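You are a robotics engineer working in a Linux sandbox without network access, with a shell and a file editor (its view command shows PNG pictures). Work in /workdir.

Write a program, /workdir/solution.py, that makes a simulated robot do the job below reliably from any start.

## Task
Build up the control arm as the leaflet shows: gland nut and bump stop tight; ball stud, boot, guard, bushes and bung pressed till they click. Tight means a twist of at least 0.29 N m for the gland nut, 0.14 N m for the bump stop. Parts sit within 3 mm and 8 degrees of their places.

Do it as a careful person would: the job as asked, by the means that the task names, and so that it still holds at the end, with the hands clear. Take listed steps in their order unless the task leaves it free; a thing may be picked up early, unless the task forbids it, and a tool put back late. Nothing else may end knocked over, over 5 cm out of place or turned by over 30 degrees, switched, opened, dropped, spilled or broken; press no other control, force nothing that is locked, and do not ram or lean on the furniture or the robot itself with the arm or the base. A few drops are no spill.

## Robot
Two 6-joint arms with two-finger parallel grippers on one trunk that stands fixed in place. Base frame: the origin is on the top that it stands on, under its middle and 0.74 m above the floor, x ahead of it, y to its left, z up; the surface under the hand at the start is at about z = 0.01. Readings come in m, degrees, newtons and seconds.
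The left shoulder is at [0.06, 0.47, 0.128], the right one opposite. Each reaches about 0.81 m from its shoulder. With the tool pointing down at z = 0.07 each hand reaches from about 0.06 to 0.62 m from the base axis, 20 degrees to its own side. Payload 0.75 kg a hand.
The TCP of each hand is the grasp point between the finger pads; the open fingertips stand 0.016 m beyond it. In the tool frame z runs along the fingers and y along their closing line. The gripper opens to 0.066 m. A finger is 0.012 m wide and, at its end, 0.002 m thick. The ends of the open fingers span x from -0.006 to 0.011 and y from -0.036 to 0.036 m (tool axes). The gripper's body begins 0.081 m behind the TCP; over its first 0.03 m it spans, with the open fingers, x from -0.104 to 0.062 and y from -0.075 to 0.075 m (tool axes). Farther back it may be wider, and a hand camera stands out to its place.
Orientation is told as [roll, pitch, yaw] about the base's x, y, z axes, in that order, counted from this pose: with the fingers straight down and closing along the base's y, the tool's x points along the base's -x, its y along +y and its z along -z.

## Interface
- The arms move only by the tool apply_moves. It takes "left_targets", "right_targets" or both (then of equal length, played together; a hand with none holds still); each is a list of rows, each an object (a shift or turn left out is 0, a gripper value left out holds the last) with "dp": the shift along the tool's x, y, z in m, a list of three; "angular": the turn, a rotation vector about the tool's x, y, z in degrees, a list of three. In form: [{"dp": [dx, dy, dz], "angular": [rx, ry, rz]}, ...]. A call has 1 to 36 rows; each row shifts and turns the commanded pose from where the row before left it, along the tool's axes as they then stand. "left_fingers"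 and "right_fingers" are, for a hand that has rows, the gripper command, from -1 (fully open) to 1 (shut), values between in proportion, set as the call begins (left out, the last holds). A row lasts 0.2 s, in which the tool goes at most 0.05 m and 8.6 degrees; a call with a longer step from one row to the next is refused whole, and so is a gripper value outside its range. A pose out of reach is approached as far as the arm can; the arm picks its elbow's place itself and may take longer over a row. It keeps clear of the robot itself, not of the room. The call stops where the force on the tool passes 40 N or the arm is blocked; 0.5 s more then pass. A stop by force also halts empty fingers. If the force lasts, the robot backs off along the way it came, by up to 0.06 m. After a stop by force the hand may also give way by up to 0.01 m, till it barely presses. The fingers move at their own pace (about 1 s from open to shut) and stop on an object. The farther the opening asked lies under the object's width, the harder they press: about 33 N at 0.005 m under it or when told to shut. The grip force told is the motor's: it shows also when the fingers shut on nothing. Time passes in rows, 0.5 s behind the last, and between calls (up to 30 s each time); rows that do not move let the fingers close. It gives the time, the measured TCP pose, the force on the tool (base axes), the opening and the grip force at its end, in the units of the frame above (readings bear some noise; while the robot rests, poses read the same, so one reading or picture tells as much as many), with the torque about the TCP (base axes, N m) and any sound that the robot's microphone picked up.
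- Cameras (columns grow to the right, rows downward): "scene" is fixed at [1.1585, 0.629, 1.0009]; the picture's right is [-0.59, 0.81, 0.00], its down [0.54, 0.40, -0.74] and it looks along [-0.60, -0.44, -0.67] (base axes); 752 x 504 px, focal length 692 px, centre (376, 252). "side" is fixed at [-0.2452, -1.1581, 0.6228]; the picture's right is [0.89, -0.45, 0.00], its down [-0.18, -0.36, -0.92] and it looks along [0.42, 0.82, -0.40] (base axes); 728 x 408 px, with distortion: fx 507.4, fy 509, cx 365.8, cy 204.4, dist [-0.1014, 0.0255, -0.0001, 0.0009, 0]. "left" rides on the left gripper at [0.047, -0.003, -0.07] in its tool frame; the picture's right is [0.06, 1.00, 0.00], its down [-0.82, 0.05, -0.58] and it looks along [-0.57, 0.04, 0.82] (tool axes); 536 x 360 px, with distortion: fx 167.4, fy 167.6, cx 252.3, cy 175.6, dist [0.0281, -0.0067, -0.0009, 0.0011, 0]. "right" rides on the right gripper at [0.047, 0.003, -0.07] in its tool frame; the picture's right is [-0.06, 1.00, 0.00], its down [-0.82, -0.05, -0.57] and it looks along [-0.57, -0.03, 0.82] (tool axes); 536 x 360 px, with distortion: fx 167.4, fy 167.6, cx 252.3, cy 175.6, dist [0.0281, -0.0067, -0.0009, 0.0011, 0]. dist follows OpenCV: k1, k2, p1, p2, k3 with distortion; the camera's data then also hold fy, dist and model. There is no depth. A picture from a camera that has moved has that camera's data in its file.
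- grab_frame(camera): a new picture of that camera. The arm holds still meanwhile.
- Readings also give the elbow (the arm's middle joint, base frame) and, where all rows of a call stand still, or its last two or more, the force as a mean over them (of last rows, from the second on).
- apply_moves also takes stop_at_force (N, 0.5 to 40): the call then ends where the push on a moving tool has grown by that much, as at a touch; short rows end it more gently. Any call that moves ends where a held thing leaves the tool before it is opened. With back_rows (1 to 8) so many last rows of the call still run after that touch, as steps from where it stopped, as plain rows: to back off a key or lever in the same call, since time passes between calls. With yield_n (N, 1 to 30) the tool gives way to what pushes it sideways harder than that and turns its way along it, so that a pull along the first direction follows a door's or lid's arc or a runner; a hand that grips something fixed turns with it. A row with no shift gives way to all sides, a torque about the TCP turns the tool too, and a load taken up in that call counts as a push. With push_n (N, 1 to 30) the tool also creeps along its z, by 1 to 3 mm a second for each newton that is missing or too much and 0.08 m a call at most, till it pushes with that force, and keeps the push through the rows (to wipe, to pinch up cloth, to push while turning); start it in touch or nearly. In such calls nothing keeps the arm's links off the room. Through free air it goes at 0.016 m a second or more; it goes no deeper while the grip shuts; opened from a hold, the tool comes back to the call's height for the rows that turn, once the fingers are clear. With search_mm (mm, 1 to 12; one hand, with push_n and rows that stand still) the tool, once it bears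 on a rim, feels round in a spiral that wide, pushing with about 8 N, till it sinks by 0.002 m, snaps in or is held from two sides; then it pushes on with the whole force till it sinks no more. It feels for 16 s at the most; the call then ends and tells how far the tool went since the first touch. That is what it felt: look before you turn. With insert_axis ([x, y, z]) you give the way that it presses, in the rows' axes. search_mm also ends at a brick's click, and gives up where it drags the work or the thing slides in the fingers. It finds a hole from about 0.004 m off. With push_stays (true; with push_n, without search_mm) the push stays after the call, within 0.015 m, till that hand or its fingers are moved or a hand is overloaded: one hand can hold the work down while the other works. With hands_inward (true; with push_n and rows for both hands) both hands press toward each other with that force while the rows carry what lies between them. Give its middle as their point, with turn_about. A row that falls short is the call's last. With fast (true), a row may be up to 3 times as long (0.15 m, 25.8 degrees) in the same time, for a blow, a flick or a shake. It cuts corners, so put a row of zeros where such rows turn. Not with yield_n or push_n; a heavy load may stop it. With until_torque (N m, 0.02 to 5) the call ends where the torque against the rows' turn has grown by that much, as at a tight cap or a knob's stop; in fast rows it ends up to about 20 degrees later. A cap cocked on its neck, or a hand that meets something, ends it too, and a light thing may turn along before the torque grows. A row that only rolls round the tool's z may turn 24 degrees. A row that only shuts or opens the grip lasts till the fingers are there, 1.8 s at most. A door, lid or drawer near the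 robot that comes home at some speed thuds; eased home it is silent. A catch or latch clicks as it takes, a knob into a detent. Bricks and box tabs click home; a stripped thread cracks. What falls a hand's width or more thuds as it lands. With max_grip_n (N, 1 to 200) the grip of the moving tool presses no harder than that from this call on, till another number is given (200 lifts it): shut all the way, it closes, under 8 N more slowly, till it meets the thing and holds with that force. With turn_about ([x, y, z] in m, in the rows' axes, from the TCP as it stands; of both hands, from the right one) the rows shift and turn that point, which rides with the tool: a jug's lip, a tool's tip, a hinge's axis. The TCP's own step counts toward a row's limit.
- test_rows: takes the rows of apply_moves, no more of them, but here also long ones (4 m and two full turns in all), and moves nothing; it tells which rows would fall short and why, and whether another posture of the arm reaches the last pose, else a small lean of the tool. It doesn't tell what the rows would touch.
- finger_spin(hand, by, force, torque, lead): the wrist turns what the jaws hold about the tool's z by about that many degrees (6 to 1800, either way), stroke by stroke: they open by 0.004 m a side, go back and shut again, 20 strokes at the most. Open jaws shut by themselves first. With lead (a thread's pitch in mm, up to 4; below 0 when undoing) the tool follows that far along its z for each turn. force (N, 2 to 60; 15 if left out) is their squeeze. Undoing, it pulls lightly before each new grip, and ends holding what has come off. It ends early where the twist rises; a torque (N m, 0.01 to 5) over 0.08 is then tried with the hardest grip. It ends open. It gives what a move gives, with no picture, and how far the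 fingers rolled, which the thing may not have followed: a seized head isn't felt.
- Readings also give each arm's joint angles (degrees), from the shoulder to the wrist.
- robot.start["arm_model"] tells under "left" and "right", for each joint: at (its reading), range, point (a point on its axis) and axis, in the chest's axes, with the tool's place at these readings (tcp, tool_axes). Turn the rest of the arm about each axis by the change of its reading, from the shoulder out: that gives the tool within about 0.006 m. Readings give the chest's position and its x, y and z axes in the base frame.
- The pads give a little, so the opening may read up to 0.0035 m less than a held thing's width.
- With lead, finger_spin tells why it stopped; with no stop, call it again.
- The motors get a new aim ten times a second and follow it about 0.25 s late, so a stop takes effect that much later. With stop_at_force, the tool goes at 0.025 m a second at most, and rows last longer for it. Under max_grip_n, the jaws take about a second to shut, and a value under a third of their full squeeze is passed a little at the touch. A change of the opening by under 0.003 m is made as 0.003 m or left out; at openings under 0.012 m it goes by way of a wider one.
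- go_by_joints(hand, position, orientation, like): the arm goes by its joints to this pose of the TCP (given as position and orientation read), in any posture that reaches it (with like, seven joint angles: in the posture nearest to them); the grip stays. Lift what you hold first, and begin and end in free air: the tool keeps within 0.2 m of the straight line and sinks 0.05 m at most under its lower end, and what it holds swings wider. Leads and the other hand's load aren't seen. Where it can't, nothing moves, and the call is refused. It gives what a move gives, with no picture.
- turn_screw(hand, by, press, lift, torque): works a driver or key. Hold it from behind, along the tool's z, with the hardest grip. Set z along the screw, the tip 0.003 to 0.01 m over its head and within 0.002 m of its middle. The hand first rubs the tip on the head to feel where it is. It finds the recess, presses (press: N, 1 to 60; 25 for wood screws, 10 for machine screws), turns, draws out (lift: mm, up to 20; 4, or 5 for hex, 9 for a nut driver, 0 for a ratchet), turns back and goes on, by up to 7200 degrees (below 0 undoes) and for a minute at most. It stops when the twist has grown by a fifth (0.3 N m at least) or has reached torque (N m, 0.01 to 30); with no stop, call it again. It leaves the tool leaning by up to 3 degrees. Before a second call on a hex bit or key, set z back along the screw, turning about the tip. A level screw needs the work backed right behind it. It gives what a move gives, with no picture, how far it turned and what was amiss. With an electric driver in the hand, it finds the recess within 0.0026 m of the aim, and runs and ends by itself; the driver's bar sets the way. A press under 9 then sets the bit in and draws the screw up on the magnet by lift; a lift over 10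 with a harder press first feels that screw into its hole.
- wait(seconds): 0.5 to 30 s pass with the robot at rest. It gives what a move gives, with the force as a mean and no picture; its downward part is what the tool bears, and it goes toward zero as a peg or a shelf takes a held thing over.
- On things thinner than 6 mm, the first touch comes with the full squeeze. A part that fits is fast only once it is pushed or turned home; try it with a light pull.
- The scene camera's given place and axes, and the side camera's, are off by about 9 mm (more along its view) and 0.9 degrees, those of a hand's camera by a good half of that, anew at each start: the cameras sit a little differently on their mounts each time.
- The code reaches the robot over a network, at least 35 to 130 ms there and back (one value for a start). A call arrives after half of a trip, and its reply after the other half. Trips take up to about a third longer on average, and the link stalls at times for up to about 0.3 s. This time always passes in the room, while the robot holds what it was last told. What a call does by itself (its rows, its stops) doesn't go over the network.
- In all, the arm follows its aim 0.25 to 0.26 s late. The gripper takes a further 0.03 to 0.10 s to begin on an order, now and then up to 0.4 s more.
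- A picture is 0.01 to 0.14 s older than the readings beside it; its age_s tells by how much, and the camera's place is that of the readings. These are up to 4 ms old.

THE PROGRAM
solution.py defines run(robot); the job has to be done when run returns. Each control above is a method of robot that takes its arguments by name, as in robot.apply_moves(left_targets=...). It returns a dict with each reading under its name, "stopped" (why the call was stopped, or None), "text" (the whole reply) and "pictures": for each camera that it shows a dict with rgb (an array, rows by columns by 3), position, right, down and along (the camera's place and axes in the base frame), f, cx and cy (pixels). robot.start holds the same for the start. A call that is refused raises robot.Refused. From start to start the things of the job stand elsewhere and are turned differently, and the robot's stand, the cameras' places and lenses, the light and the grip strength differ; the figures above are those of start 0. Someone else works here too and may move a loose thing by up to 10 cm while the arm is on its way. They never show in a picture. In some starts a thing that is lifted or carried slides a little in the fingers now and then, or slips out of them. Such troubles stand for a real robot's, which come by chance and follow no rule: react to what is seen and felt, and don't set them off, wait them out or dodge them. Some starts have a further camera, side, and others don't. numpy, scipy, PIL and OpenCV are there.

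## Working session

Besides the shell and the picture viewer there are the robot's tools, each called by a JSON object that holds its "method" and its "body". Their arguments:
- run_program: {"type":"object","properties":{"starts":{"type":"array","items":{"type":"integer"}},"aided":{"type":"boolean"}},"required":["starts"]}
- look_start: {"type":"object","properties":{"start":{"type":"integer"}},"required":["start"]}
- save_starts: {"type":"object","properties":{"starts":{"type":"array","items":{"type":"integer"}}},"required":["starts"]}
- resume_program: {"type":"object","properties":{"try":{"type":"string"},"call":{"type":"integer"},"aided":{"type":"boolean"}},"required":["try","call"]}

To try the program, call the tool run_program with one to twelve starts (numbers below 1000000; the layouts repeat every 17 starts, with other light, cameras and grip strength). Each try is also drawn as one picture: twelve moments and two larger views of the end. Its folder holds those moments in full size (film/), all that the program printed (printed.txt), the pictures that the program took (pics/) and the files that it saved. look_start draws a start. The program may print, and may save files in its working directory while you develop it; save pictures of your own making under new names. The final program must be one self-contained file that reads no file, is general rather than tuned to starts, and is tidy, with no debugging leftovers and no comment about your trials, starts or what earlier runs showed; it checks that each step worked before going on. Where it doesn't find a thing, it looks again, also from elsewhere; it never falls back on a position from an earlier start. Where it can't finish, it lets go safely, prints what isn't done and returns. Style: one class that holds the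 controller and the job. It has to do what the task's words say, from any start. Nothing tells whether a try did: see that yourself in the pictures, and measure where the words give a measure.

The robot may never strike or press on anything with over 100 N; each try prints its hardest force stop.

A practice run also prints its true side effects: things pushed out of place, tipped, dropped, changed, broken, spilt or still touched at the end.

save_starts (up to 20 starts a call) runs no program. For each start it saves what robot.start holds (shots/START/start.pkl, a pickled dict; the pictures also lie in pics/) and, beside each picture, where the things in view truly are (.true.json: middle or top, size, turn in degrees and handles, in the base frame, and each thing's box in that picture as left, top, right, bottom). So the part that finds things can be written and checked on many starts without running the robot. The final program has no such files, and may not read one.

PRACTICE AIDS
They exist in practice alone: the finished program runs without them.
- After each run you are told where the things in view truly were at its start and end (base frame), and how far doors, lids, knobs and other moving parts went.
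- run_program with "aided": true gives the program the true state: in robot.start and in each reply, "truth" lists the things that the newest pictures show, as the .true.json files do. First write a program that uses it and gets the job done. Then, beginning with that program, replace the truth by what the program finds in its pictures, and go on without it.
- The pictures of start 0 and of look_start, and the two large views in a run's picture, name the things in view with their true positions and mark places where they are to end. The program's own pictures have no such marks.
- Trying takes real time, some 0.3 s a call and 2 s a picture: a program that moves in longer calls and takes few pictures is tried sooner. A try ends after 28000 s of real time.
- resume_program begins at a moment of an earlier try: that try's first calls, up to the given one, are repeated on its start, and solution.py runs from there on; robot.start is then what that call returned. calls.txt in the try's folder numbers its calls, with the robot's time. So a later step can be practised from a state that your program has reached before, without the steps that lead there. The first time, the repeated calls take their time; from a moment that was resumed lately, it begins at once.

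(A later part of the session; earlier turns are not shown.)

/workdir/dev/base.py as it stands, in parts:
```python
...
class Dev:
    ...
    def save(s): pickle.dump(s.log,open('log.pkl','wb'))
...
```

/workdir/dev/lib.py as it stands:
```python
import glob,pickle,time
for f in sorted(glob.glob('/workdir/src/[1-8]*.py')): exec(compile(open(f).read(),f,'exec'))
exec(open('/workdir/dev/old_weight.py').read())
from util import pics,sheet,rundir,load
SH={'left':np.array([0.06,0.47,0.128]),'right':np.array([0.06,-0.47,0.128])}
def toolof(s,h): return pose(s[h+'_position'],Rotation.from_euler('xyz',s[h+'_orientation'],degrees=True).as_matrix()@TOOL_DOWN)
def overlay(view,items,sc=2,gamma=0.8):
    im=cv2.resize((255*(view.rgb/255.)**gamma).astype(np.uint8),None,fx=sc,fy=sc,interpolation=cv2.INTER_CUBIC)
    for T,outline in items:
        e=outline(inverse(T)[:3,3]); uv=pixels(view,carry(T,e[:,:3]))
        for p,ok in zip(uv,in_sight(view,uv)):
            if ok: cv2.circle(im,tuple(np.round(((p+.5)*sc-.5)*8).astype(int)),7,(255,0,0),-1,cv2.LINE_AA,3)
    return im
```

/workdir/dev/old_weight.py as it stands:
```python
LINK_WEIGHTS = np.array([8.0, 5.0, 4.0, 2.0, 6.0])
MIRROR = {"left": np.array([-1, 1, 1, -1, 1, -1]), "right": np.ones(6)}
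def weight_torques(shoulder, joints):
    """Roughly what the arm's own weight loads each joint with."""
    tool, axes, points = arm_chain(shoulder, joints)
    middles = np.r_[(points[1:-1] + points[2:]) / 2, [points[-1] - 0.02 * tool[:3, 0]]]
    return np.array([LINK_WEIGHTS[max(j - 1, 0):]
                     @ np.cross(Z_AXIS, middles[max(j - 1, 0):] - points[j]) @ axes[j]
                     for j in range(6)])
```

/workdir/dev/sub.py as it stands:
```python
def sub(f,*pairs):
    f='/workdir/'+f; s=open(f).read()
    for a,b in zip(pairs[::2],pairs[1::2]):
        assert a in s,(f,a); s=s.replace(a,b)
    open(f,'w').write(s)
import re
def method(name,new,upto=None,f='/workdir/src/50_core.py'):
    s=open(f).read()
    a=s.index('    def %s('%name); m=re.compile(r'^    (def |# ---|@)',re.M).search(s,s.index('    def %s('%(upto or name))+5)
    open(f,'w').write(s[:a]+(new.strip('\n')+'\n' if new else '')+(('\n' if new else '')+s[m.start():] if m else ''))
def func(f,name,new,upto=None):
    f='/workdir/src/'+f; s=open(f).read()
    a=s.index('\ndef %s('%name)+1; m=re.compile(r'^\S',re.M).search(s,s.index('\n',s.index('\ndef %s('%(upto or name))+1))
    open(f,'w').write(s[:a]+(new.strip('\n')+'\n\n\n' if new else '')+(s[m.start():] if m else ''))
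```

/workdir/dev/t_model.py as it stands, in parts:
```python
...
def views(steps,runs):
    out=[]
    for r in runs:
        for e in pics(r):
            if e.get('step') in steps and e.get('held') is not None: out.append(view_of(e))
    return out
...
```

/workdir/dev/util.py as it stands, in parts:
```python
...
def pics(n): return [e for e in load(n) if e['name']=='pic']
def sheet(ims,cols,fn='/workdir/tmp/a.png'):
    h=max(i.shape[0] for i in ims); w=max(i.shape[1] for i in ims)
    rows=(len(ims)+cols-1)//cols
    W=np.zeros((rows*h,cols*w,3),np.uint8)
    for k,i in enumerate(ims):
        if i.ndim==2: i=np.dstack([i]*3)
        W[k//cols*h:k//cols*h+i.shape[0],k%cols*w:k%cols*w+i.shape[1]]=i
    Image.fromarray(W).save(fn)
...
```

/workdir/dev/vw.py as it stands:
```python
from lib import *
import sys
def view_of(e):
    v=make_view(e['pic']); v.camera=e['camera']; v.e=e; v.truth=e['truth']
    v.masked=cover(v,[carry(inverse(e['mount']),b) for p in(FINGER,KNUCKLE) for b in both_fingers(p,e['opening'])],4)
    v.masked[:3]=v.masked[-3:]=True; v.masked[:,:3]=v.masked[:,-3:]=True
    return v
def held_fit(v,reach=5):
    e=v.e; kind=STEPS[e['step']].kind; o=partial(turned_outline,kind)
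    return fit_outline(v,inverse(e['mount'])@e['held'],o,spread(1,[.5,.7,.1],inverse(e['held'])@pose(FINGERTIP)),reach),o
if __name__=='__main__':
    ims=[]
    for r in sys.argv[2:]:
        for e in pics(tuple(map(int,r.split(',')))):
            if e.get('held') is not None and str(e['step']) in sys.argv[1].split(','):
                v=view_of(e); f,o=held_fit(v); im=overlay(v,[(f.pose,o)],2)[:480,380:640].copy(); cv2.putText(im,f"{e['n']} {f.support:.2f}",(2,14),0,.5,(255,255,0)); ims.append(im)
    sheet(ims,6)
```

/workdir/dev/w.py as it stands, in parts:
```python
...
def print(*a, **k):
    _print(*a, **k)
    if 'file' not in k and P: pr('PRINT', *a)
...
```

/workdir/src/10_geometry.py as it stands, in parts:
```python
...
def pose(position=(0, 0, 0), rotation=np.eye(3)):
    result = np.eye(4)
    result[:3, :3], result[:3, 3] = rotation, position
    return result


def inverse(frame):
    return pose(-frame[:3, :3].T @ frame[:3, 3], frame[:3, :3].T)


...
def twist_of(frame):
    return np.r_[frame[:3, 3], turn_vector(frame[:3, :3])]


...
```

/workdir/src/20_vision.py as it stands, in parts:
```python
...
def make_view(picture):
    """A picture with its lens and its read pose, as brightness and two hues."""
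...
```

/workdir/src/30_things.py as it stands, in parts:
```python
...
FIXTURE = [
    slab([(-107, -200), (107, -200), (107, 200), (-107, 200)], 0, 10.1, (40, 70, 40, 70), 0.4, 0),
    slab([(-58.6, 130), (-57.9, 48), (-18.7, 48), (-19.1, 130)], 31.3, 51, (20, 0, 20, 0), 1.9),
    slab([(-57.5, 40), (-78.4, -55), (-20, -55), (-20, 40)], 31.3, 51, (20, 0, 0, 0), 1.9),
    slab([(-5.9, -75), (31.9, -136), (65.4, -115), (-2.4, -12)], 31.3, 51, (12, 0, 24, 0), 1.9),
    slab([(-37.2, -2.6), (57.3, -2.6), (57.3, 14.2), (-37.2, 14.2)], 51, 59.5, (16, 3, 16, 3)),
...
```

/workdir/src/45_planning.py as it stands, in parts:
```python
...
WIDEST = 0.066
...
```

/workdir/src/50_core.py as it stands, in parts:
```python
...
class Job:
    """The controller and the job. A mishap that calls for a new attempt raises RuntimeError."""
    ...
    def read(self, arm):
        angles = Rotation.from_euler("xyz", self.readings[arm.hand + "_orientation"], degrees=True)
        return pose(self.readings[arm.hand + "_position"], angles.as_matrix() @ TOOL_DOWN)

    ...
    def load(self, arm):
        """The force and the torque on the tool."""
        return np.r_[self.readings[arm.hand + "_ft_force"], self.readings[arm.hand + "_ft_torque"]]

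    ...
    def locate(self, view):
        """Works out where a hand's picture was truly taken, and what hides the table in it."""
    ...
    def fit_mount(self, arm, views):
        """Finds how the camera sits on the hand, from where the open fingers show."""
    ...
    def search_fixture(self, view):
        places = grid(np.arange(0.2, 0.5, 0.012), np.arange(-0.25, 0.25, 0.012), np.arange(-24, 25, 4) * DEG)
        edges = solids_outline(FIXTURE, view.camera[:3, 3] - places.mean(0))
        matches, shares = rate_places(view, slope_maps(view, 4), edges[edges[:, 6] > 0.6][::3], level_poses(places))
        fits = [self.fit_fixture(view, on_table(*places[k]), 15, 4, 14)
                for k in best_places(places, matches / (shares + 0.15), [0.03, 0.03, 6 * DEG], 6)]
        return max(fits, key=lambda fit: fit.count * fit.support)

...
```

```bash
cd /workdir/dev; python3 - <<'E'
import pickle
L=pickle.load(open('/workdir/runs/020_start26/log.pkl','rb'))
for e in L:
    if e['n']==571: print(e['reply']['text'][:1500])
L=pickle.load(open('/workdir/runs/020_start21/log.pkl','rb'))
for e in L:
    if e['name']=='pic' and 160<e['n']<205: print(e['n'],[(t['name'],t['centre'],t['tilt']) for t in e['truth'] if t['name'] in('gland nut','bearing ring','ball stud','ball cup')])
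E
W=170 ./st 20 21 bearing 45 'press|probe/sink'; W=170 ./lg 20 18 257 275;  python3 vw.py 4 20,22 20,18 20,28
```

```text
clock: 805.8
left_position: [0.3209, 0.4943, 0.2218]
left_orientation: [-4.9, -0.9, -10.9]
left_ft_force: [2.8, -0.1, 1.0]
left_ft_torque: [0.01, -0.05, 0.01]
left_gripper_width: 0.0039
left_grasp_force: 0.0
left_joint angles: [-9.0, -17.9, 0.0, 110.0, 4.8, 88.8, -20.1]
left_elbow: [0.0248, 0.4641, 0.4319]
right_position: [0.1772, -0.3557, 0.0786]
right_orientation: [-1.6, -9.5, 123.0]
right_ft_force: [0.3, -0.5, 2.7]
right_ft_torque: [-0.07, 0.03, 0.03]
right_gripper_width: 0.0654
right_grasp_force: 0.2
right_joint angles: [32.7, -32.7, 0.0, 149.9, 10.8, 61.7, -95.3]
right_elbow: [-0.034, -0.5309, 0.413]
right hand out of reach, approached as far as the arm can: row 2 (row 2: the arm would meet the robot's body; short by 0.013 m and 0.0 degrees)
right joints allow a turn about the tool's z of: [270.0, -80.0]
chest position: [0.0, -0.0, 0.1278]
chest axes: [[1.0, 0.0, 0.0], [0.0, 1.0, 0.0], [0.0, 0.0, 1.0]]
167 [('ball cup', [0.335, 0.15, 0.046], 0), ('bearing ring', [0.335, 0.15, 0.059], 0), ('ball stud', [0.335, 0.15, 0.089], 0), ('gland nut', [0.457, 0.464, 0.009], 0)]
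169 [('ball cup', [0.335, 0.15, 0.046], 0), ('bearing ring', [0.335, 0.15, 0.059], 0), ('ball stud', [0.335, 0.15, 0.089], 0), ('gland nut', [0.457, 0.464, 0.009], 0)]
176 [('ball cup', [0.335, 0.15, 0.046], 0), ('bearing ring', [0.335, 0.15, 0.059], 0), ('ball stud', [0.335, 0.15, 0.089], 0), ('gland nut', [0.451, 0.465, 0.035], 2)]
179 [('ball cup', [0.335, 0.15, 0.046], 0), ('bearing ring', [0.335, 0.15, 0.059], 0), ('ball stud', [0.335, 0.15, 0.089], 0), ('gland nut', [0.339, 0.149, 0.164], 1)]
197 [('ball cup', [0.335, 0.15, 0.046], 0), ('bearing ring', [0.335, 0.149, 0.059], 0), ('ball stud', [0.335, 0.15, 0.089], 0), ('gland nut', [0.335, 0.15, 0.07], 0)]
199 [('ball cup', [0.335, 0.15, 0.046], 0), ('bearing ring', [0.335, 0.149, 0.059], 0), ('ball stud', [0.335, 0.15, 0.089], 0), ('gland nut', [0.335, 0.15, 0.07], 0)]
201 [('ball cup', [0.335, 0.15, 0.046], 0), ('bearing ring', [0.335, 0.149, 0.059], 0), ('ball stud', [0.335, 0.15, 0.089], 0), ('gland nut', [0.335, 0.15, 0.07], 0)]
203 [('ball cup', [0.335, 0.15, 0.046], 0), ('bearing ring', [0.335, 0.149, 0.059], 0), ('ball stud', [0.335, 0.15, 0.089], 0), ('gland nut', [0.335, 0.15, 0.07], 0)]
[143 253s] . l engage/press part [0.8 -0.6 126. 0.2 0.] w34.8 F [1.4, 0.3, 1.5] {'push_n': 4} 
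[149 261s] . l engage/press part [-0.1 0.4 65.3 0.1 0.1] w34.8 F [-3.2, 3.3, 5.7] {'push_n': 4} 
[150 275s] . l engage/press part [-2.1 1.1 61.3 1.6 -1.] w34.8 F [-1.4, -1.0, 5.6] {'push_n': 7, 'search_mm': 3} {'stopped': 'row 6 (left hand): it sank and bears again, 
[156 281s] . l probe/sink tip [0. -0.5 78.8 0.4 -0.1] w24.8 F [2.6, -3.8, -0.7] 
[157 282s] . l probe/sink tip [0.5 0.2 74.1 0.5 -0.6] w24.8 F [0.7, -1.5, 0.6] 
[158 283s] . l probe/sink tip [-0.3 0.7 70. 0. -0.1] w24.8 F [-1.4, 1.8, 0.0] 
[159 284s] . l probe/sink tip [-0.5 1.1 68.4 -0. 0.1] w24.8 F [-1.1, 2.0, 0.6] 
[160 284s] . l probe/sink tip [0.5 -0.2 65.1 -0. -0.] w24.8 F [-2.7, 3.4, 7.4] 
[257 388s] . l probe tip [-0.4 -0.5 113.3 0.6 -0.8] w28.0 F [-1.7, 1.4, -0.9] 
[258 389s] . l probe tip [-0.4 -0.5 113.3 0.6 -0.8] w28.0 F [-1.0, 1.3, -1.0] 
[259 390s] . l probe/sink tip [0.3 -0.4 107.6 0.1 -0.2] w28.0 F [-0.9, 1.7, -1.1] 
[260 391s] . l probe/sink tip [3. -2.7 98.5 0.2 -0.4] w28.0 F [-0.3, -0.4, 1.1] 
[261 392s] . l probe/sink tip [0.4 -0.4 92. -0.1 0.] w28.0 F [0.5, -0.8, 1.3] 
[262 393s] . l probe/sink tip [-0.6 -1.2 88.9 0.3 -0.1] w29.7 F [0.8, -2.8, 11.0] 
[263 394s] . l probe/press_home/exert tip [-0.4 -1.4 88.7 0.6 -0.3] w29.7 F [-0.1, 0.5, 14.6] 
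[264 395s] . l probe/press_home/exert tip [-0.9 -1.5 87.1 -0. -0.6] w30.1 F [3.8, -4.7, 20.0] {'heard': 'snap'}
[265 396s] . l probe/let_go/relax/exert tip [1.8 -4.1 90. 0.7 -0.9] w27.3 F [-1.7, 2.2, 1.3] {'stopped': 'row 2 (left hand): the held thing left the tool; the commanded p
[265 396s] PRINT joint boot: the left arm stopped: stopped in row 2 (left hand): the held thing left the tool; the commanded pose is now the measured one; trying again
[266 397s] . l back_off/let_go tip [338.8 147.9 89.6 0.8 -0.8] w37.1 F [-0.9, 2.0, -1.2] 
[267 399s] . l back_off/let_go/lift tip [337.8 149.8 158.3 0.2 -0.1] w37.1 F [-0.6, 0.4, -0.7] 
[268 400s] . l hover/travel tip [337.1 150.6 176.1 0. 0.] w37.1 F [0.0, -0.4, -2.0] 
[269 402s] . l hover tip [338.1 149.5 157.7 0.5 -0.5] w37.1 F [1.5, -2.5, 1.1] 
[270 402s] local [0.3 -0. -0.5 0. -0.1] 0.80/240
[271 403s] . l let_go tip [0.3 -1.2 156.5 0.4 -0.8] w55.3 F [1.9, -3.1, 1.3] 
[272 403s] . l let_go/lift tip [-0.4 -0.4 160.6 0.2 -0.4] w55.3 F [-1.0, 1.4, -0.8] 
[273 404s] . l lift tip [-0.7 0.2 163.5 -0. -0.2] w55.3 F [0.7, -0.1, -2.1] 
[273 404s] CHECKPOINT 273 STEP stud guard
[273 404s] plan sguard(0.428,0.561)0.93 left fit cost 0.0 lean 0 q [14. 15. 110. 0. 54. -1.]
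[274 408s] . l approach/travel tip [430.4 555.2 112. -0.3 -1.8] w66.1 F [3.8, 1.3, 0.1] 
[275 408s] scan + sguard(0.428,0.560)0.95 -
```

View /workdir/tmp/a.png

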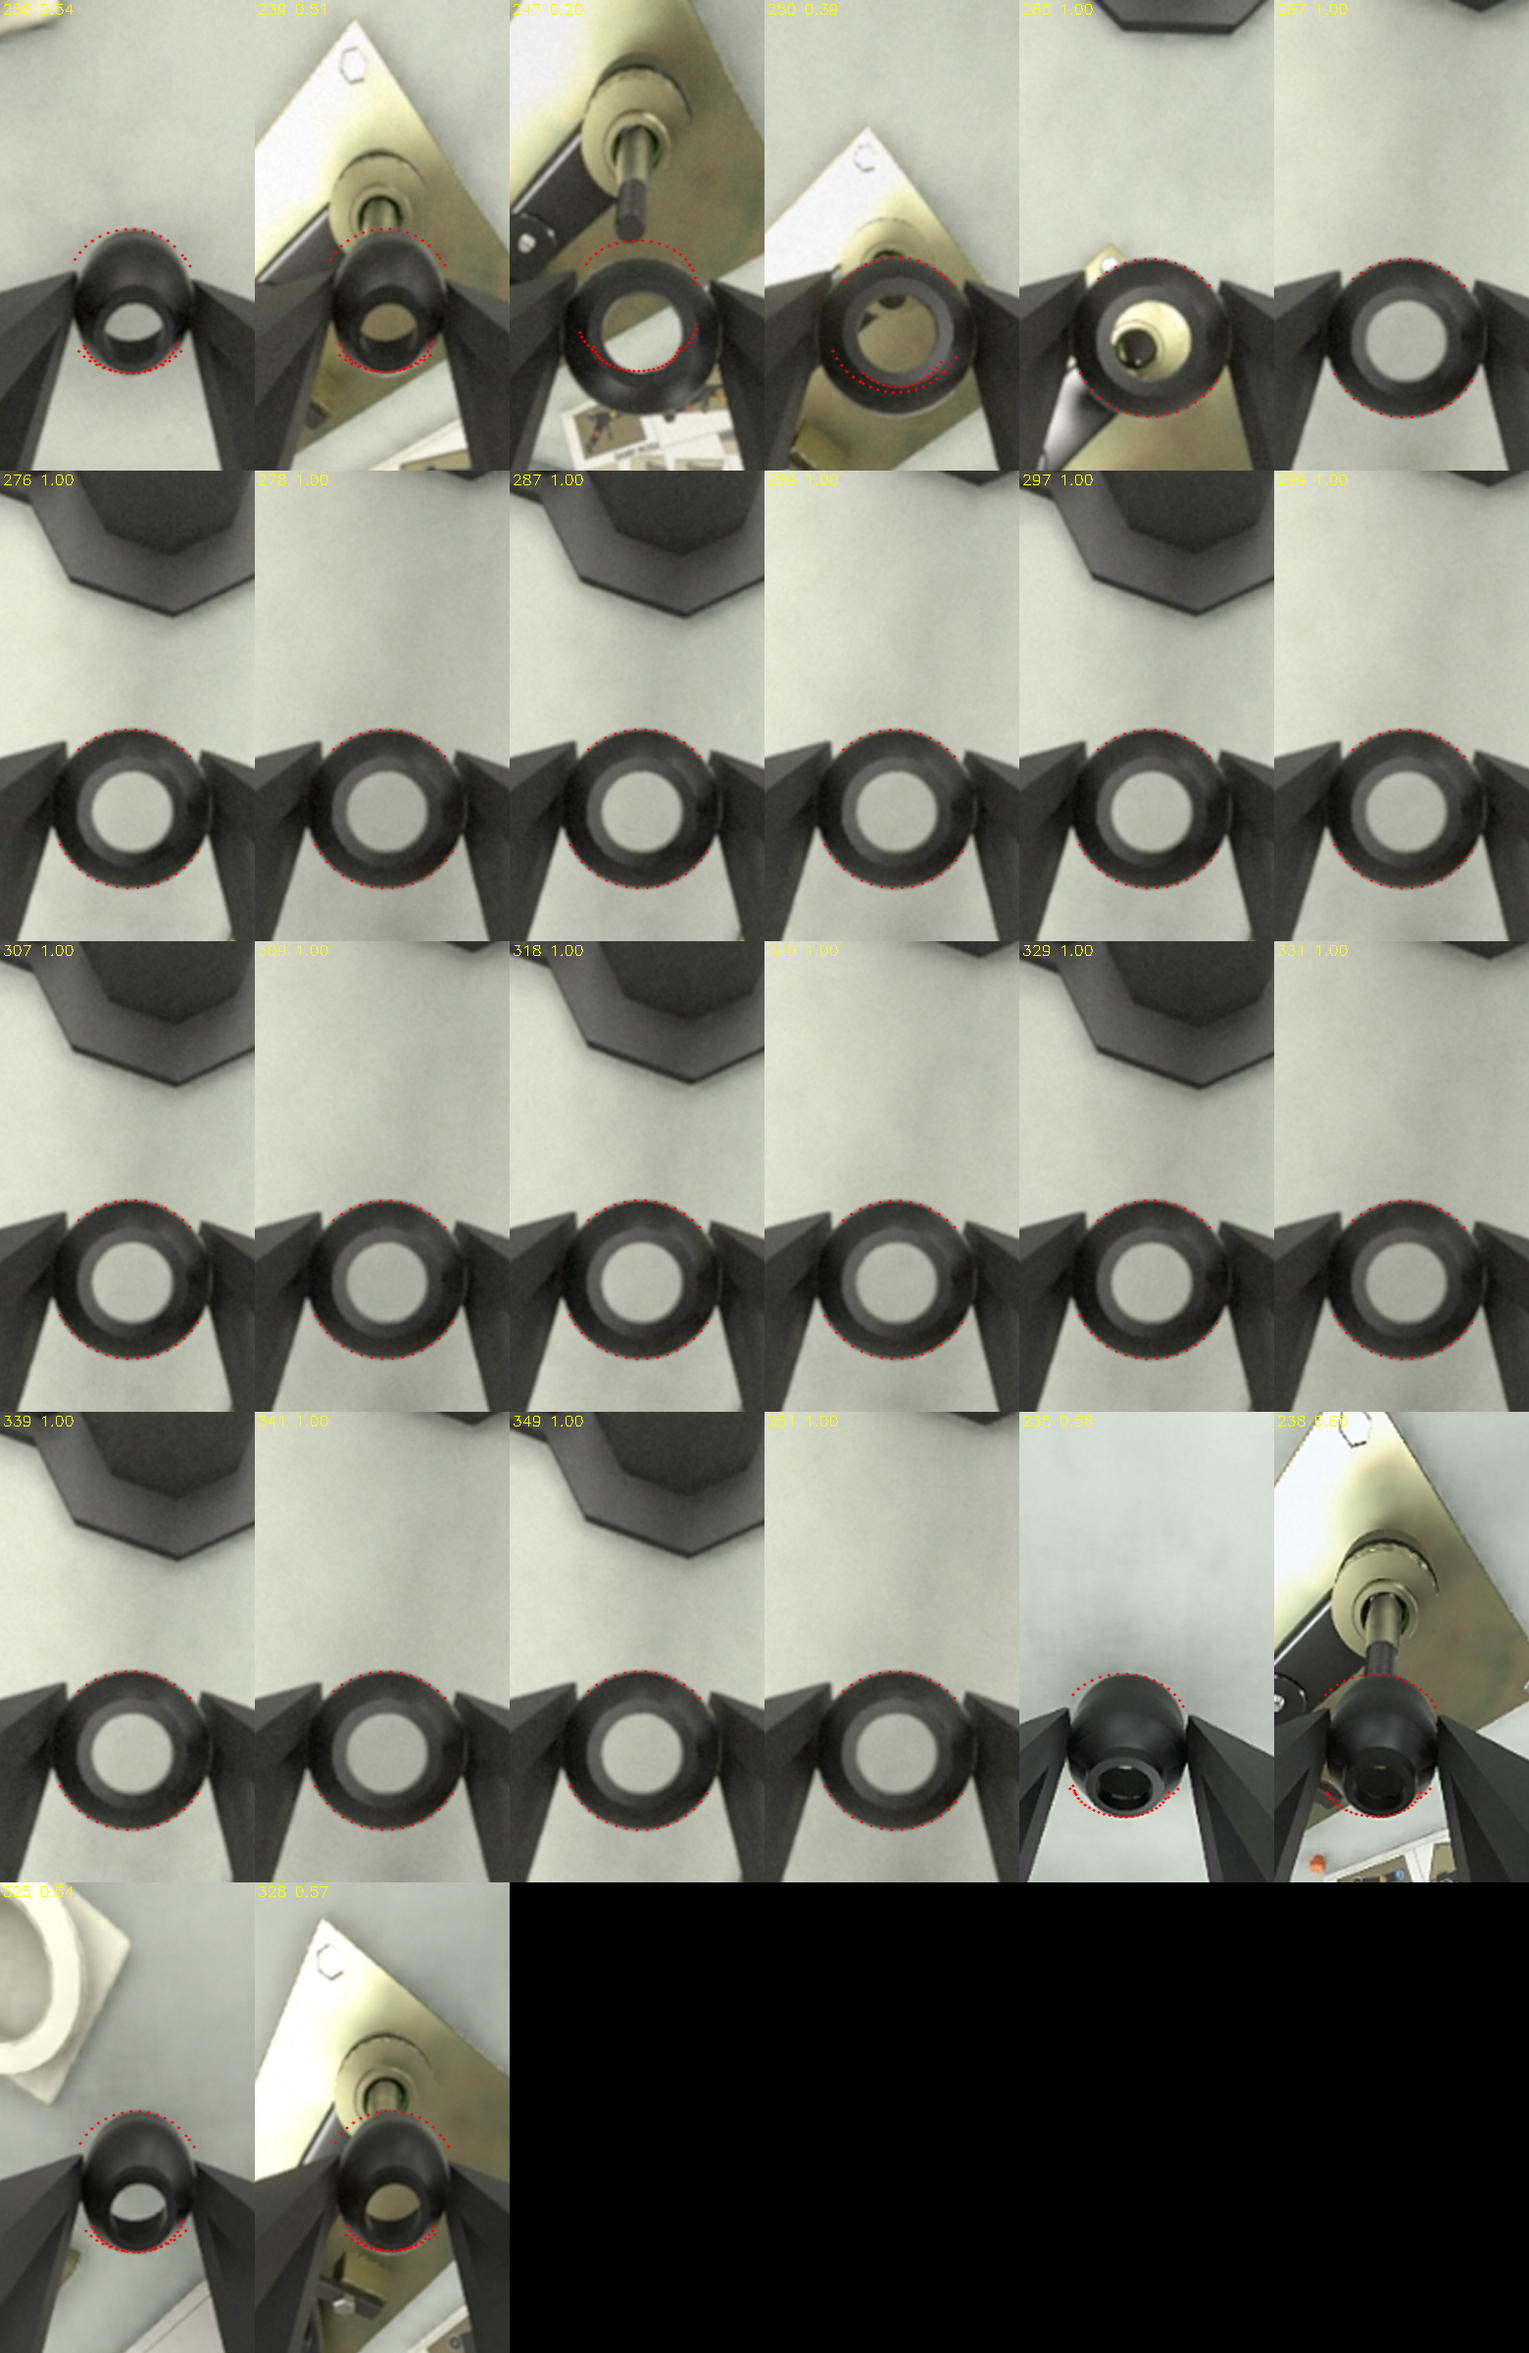

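```bash
cd /workdir/dev; cat > t_z.py <<'E'
import re,glob,sys,collections
D=collections.defaultdict(list)
num=lambda s:[float(v) for v in re.search(r'\[([^\[\]]*\.[^\[\]]*)\]',s).group(1).split()]
for f in sorted(sum([glob.glob('/workdir/runs/%03d_*/out.txt'%int(r)) for r in sys.argv[1:]],[])):
    for blk in open(f).read().split('STEP ')[1:]:
        L=blk.splitlines(); e=[l for l in L if 'engage/press' in l]; loc=[l for l in L if '] local' in l]; p=[l for l in L if 'probe/sink' in l]
        if e: D[L[0]].append('%s:%.1f%s(%+.1f)%s'%(f.split('start')[1].split('/')[0],num(e[-1])[2],'s' if 'search' in e[-1] else '',num(loc[-1])[2],'p%.1f'%num(p[-1])[2] if p else ''))
for k,v in D.items(): print(k,' '.join(v))
E
python3 t_z.py 17 20; W=200 ./lg 20 20 0 999 'survey [^t]|PRINT'; cat lib.py | head -40; cat util.py | head -30
```

```text
ball cup 12:57.7(-0.4)p43.7 13:56.8(-0.7)p43.6 14:58.9s(-0.4)p43.5 15:55.1s(-0.4)p43.6 3:55.8(-0.5)p43.0 4:55.9(-0.9)p43.5 5:57.2(-1.2)p43.7 6:54.6s(-1.4)p43.4 7:55.8s(-1.1)p42.9 8:56.0(-1.3)p43.8 18:53.9s(-0.7)p43.3 19:54.1s(-1.0)p43.3 21:59.5s(-1.2)p43.8 22:58.1s(-1.1)p43.8 23:55.4s(+0.2)p43.2 24:55.2s(-0.9)p43.7 26:54.4s(-1.3)p43.6 27:56.7s(-0.5)p43.5 28:55.1s(-0.7)p43.6
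ball stud 12:44.3(-0.3) 13:45.4(-0.6) 14:45.0(-0.4) 15:44.8(-0.5) 3:45.0(-0.6) 4:44.2(-0.7) 5:44.6(-1.0) 6:44.7(-0.4) 7:43.6(-0.2) 8:45.2(-1.1) 18:43.8(-0.4) 19:45.3(-0.8) 21:43.7(-1.0) 22:44.3(-0.9) 23:47.2(+0.7) 24:44.8(-1.0) 26:44.7(-0.1) 27:45.5(-0.8) 28:43.2(-0.6)
bearing ring 13:60.6(-0.7)p65.2 14:61.3s(-0.3)p65.0 15:59.7s(-0.1)p65.0 3:60.6s(-0.7)p65.4 4:60.8s(-0.6)p65.0 5:59.8s(-0.6)p65.1 6:60.6s(-1.3)p65.6 7:59.5(-0.3)p64.3 8:61.5(-1.0)p65.2 18:59.8s(-0.3)p64.4 19:60.8s(-1.4)p65.4 21:61.3s(-0.8)p65.1 22:60.7s(-0.8)p65.5 23:60.6s(-0.4)p65.3 24:63.5(-0.6)p65.5 26:59.9s(-0.5)p64.7 27:60.6s(-0.4)p64.9 28:60.6(-0.7)p65.3
gland nut 13:63.3(-0.9) 14:62.9(-0.7) 15:62.7(-0.2) 3:63.1(-0.7) 4:63.0(-0.9) 5:63.3(-1.2) 6:62.6(-1.1) 7:62.0(-0.6) 8:63.4(-1.5) 18:63.1(-0.7)p70.0 19:63.0(-1.3)p70.6 21:66.4s(-1.2) 22:62.7(-1.3)p71.2 23:61.8s(-0.1)p70.6 24:62.5(-0.8)p70.7 26:62.4(-0.7)p69.9 27:63.1(-0.6)p70.1 28:62.9(-1.0)p70.7
joint boot 18:68.2s(-0.5)p88.9 19:71.1s(-0.8) 22:76.0s(-1.4) 23:67.8s(-0.3) 24:71.8(-0.5) 26:69.7(-0.3) 27:79.8s(-0.7) 28:70.2(-0.8)
stud guard 18:73.5(-0.3) 19:74.7(-1.5) 23:74.8(-0.3) 24:73.7(-0.4) 26:73.6(-0.8) 28:74.4(-0.7)
large arm bush 18:24.0(-0.9)p69.4 19:24.6s(-0.2)p68.6 23:24.0s(-1.1)p69.8 24:25.3s(-1.6)p70.4 26:26.3s(+0.7)p68.3 28:23.8s(-0.0)p68.7
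small arm bush 18:23.8s(-0.7)p69.2 19:26.2s(-0.4)p69.1 23:23.0s(-0.2)p69.4 24:22.5(-0.2)p69.4 26:24.4s(-0.1)p68.4 28:24.7s(-0.5)p69.7
bush sleeve 18:40.4s(-0.2)p70.5 18:41.0s(-1.4)p71.8 19:38.9(+0.3)p69.7 19:40.5s(-0.7)p71.3 23:40.5(-0.7)p71.2 23:38.4s(-0.8)p71.5 24:38.8s(-0.5)p71.3 24:39.5s(-0.6)p71.7 26:39.0(+0.8)p69.8 26:40.7(-0.4)p70.5 28:39.7s(+0.1)p70.6 28:38.7s(-0.5)p71.3
bump stop 18:59.2(+0.5)p94.6 19:59.3(+0.5)p94.1 23:59.4(+0.2)p95.2 24:60.3(-0.2)p95.6 26:59.4(+0.6)p94.5 28:60.5(+0.5)p95.0
drain bung 18:57.4s(+0.0) 19:57.6s(+0.1) 23:58.1s(-0.2) 24:58.9s(-0.3) 28:58.3s(+0.3)
[109 176s] PRINT Stopped, since the control arm wasn't found. Not done: ball cup, ball stud, bearing ring, gland nut, joint boot, stud guard, large arm bush, small arm bush, bush sleeve, bush sleeve, 
import glob,pickle,time
for f in sorted(glob.glob('/workdir/src/[1-8]*.py')): exec(compile(open(f).read(),f,'exec'))
exec(open('/workdir/dev/old_weight.py').read())
from util import pics,sheet,rundir,load
SH={'left':np.array([0.06,0.47,0.128]),'right':np.array([0.06,-0.47,0.128])}
def toolof(s,h): return pose(s[h+'_position'],Rotation.from_euler('xyz',s[h+'_orientation'],degrees=True).as_matrix()@TOOL_DOWN)
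def overlay(view,items,sc=2,gamma=0.8):
    im=cv2.resize((255*(view.rgb/255.)**gamma).astype(np.uint8),None,fx=sc,fy=sc,interpolation=cv2.INTER_CUBIC)
    for T,outline in items:
        e=outline(inverse(T)[:3,3]); uv=pixels(view,carry(T,e[:,:3]))
        for p,ok in zip(uv,in_sight(view,uv)):
            if ok: cv2.circle(im,tuple(np.round(((p+.5)*sc-.5)*8).astype(int)),7,(255,0,0),-1,cv2.LINE_AA,3)
    return im
import pickle,glob,numpy as np,cv2
from PIL import Image
def rundir(n): return sorted(glob.glob(f'/workdir/runs/{n:03d}_*'))[0] if isinstance(n,int) else f'/workdir/runs/{n[0]:03d}_start{n[1]}'
def load(n): return pickle.load(open(rundir(n)+'/log.pkl','rb'))
def pics(n): return [e for e in load(n) if e['name']=='pic']
def sheet(ims,cols,fn='/workdir/tmp/a.png'):
    h=max(i.shape[0] for i in ims); w=max(i.shape[1] for i in ims)
    rows=(len(ims)+cols-1)//cols
    W=np.zeros((rows*h,cols*w,3),np.uint8)
    for k,i in enumerate(ims):
        if i.ndim==2: i=np.dstack([i]*3)
        W[k//cols*h:k//cols*h+i.shape[0],k%cols*w:k%cols*w+i.shape[1]]=i
    Image.fromarray(W).save(fn)
def Kof(p): return np.array([[p['f'],0,p['cx']],[0,p.get('fy',p['f']),p['cy']],[0,0,1.]]),np.array(p.get('dist',np.zeros(5)),float)
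def Rof(p):
    R=np.stack([p['right'],p['down'],p['along']],1); u,_,v=np.linalg.svd(R); return u@v
def ray(p,uv):
    K,D=Kof(p); n=cv2.undistortPoints(np.array(uv,float).reshape(-1,1,2),K,D).reshape(-1,2)
    return np.c_[n,np.ones(len(n))]@Rof(p).T
def back(p,uv,z):
    r=ray(p,uv); return p['position']+r*((z-p['position'][2])/r[:,2])[:,None]
def start(s): return pickle.load(open(f'/workdir/shots/{s}/start.pkl','rb'))
np.set_printoptions(precision=4,suppress=True,linewidth=170)
```

```bash
cd /workdir/dev; cat > t_surv.py <<'E'
from lib import *
import sys
P=pics(tuple(map(int,sys.argv[1].split(','))))
print([(e['n'],e['cam'][0]) for e in P][::13])
ims=[]
for hand in ('right','left'):
    E=[e for e in P if e['cam']==hand][:13]
    j=Job.__new__(Job); views=[]
    arm=SimpleNamespace(stated_mount=E[0]['mount'],mount=E[0]['mount'],shoulder=SH[hand],errors=np.zeros(11)); j.leaflet=None
    for e in E:
        v=make_view(e['pic']); v.arm=arm; v.opening=e['opening']; v.tool_read=v.read@inverse(arm.stated_mount); views.append(j.locate(v))
    _fo=fit_outline; R=[]
    def fit_outline(*a): R.append((_fo(*a),a[0])); return R[-1][0]
    print(j.fit_mount(arm,views),R[-1][0].support,twist_of(R[-1][0].pose@arm.stated_mount)); f,st=R[-1]
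    fit_outline=_fo
    st.rgb=np.percentile([v.rgb for v in views],70,axis=0)
    g=j.search_fixture(j.locate(views[2])); print(g.support,g.count)
    ims+=[overlay(st,[(f.pose,partial(finger_outline,WIDEST))],1),overlay(views[2],[(g.pose,partial(solids_outline,FIXTURE))],1)]
sheet(ims,2)
E
python3 t_surv.py 20,20
```

```text
[(3, 'r'), (30, 'l'), (57, 'l'), (84, 'l')]Traceback (most recent call last):
  File "/workdir/dev/t_surv.py", line 14, in <module>
    print(j.fit_mount(arm,views),R[-1][0].support,twist_of(R[-1][0].pose@arm.stated_mount)); f,st=R[-1]
                                 ~^^^^
IndexError: list index out of range
```

View /workdir/tmp/a.png

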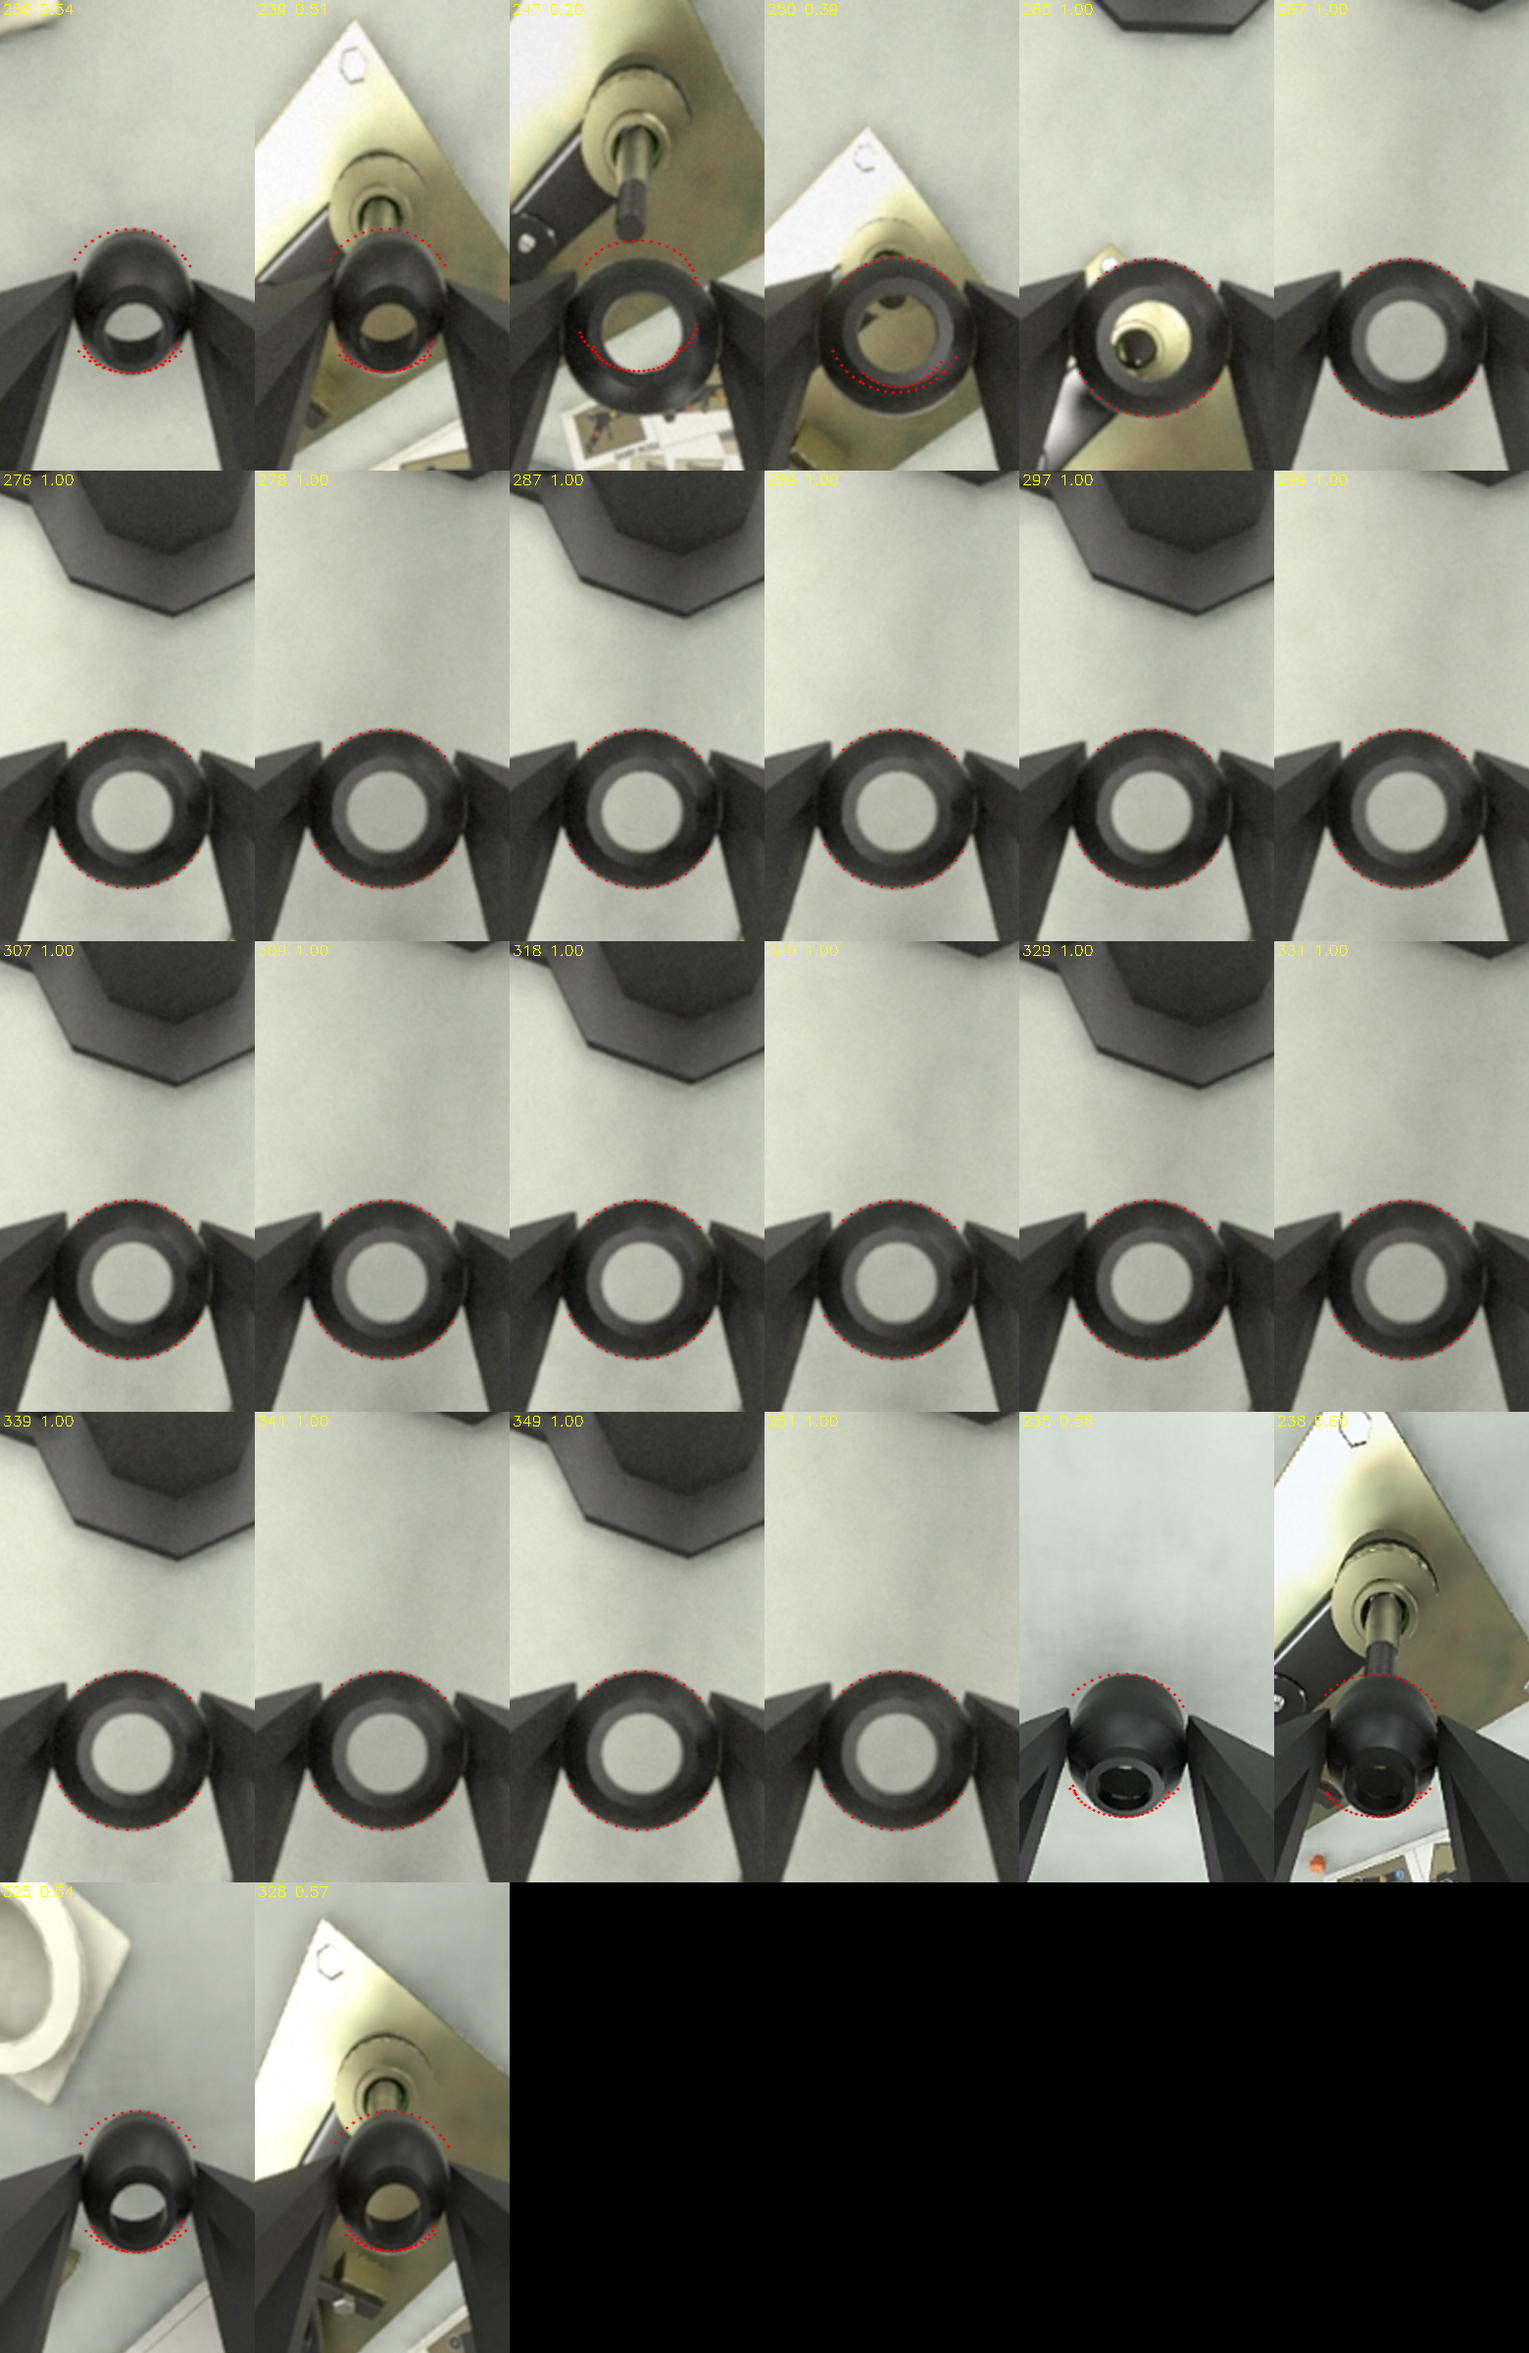

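```bash
cd /workdir/dev; rm -f ../tmp/a.png; sed -i '1s/.*/exec(open("lib.py").read())/' t_surv.py; python3 t_surv.py 20,20; python3 - <<'E'
from sub import *
sub('dev/util.py',"    Image.fromarray(W).save(fn)","    s=min(1,(1.3e6/W.shape[0]/W.shape[1])**.5)\n    if s<1: W=cv2.resize(W,None,fx=s,fy=s,interpolation=cv2.INTER_AREA)\n    Image.fromarray(W).save(fn)")
E
```

```text
[(3, 'r'), (30, 'l'), (57, 'l'), (84, 'l')]
True 1.0 [ 0.0043  0.0019  0.0031 -0.002   0.0018  0.005 ]
0.8000667935678363 393.9528891528026
False 0.6362745582405478 [ 0.0022 -0.0051 -0.0167  0.0002  0.0017  0.0015]
0.7016600816238951 361.77593808528036
```

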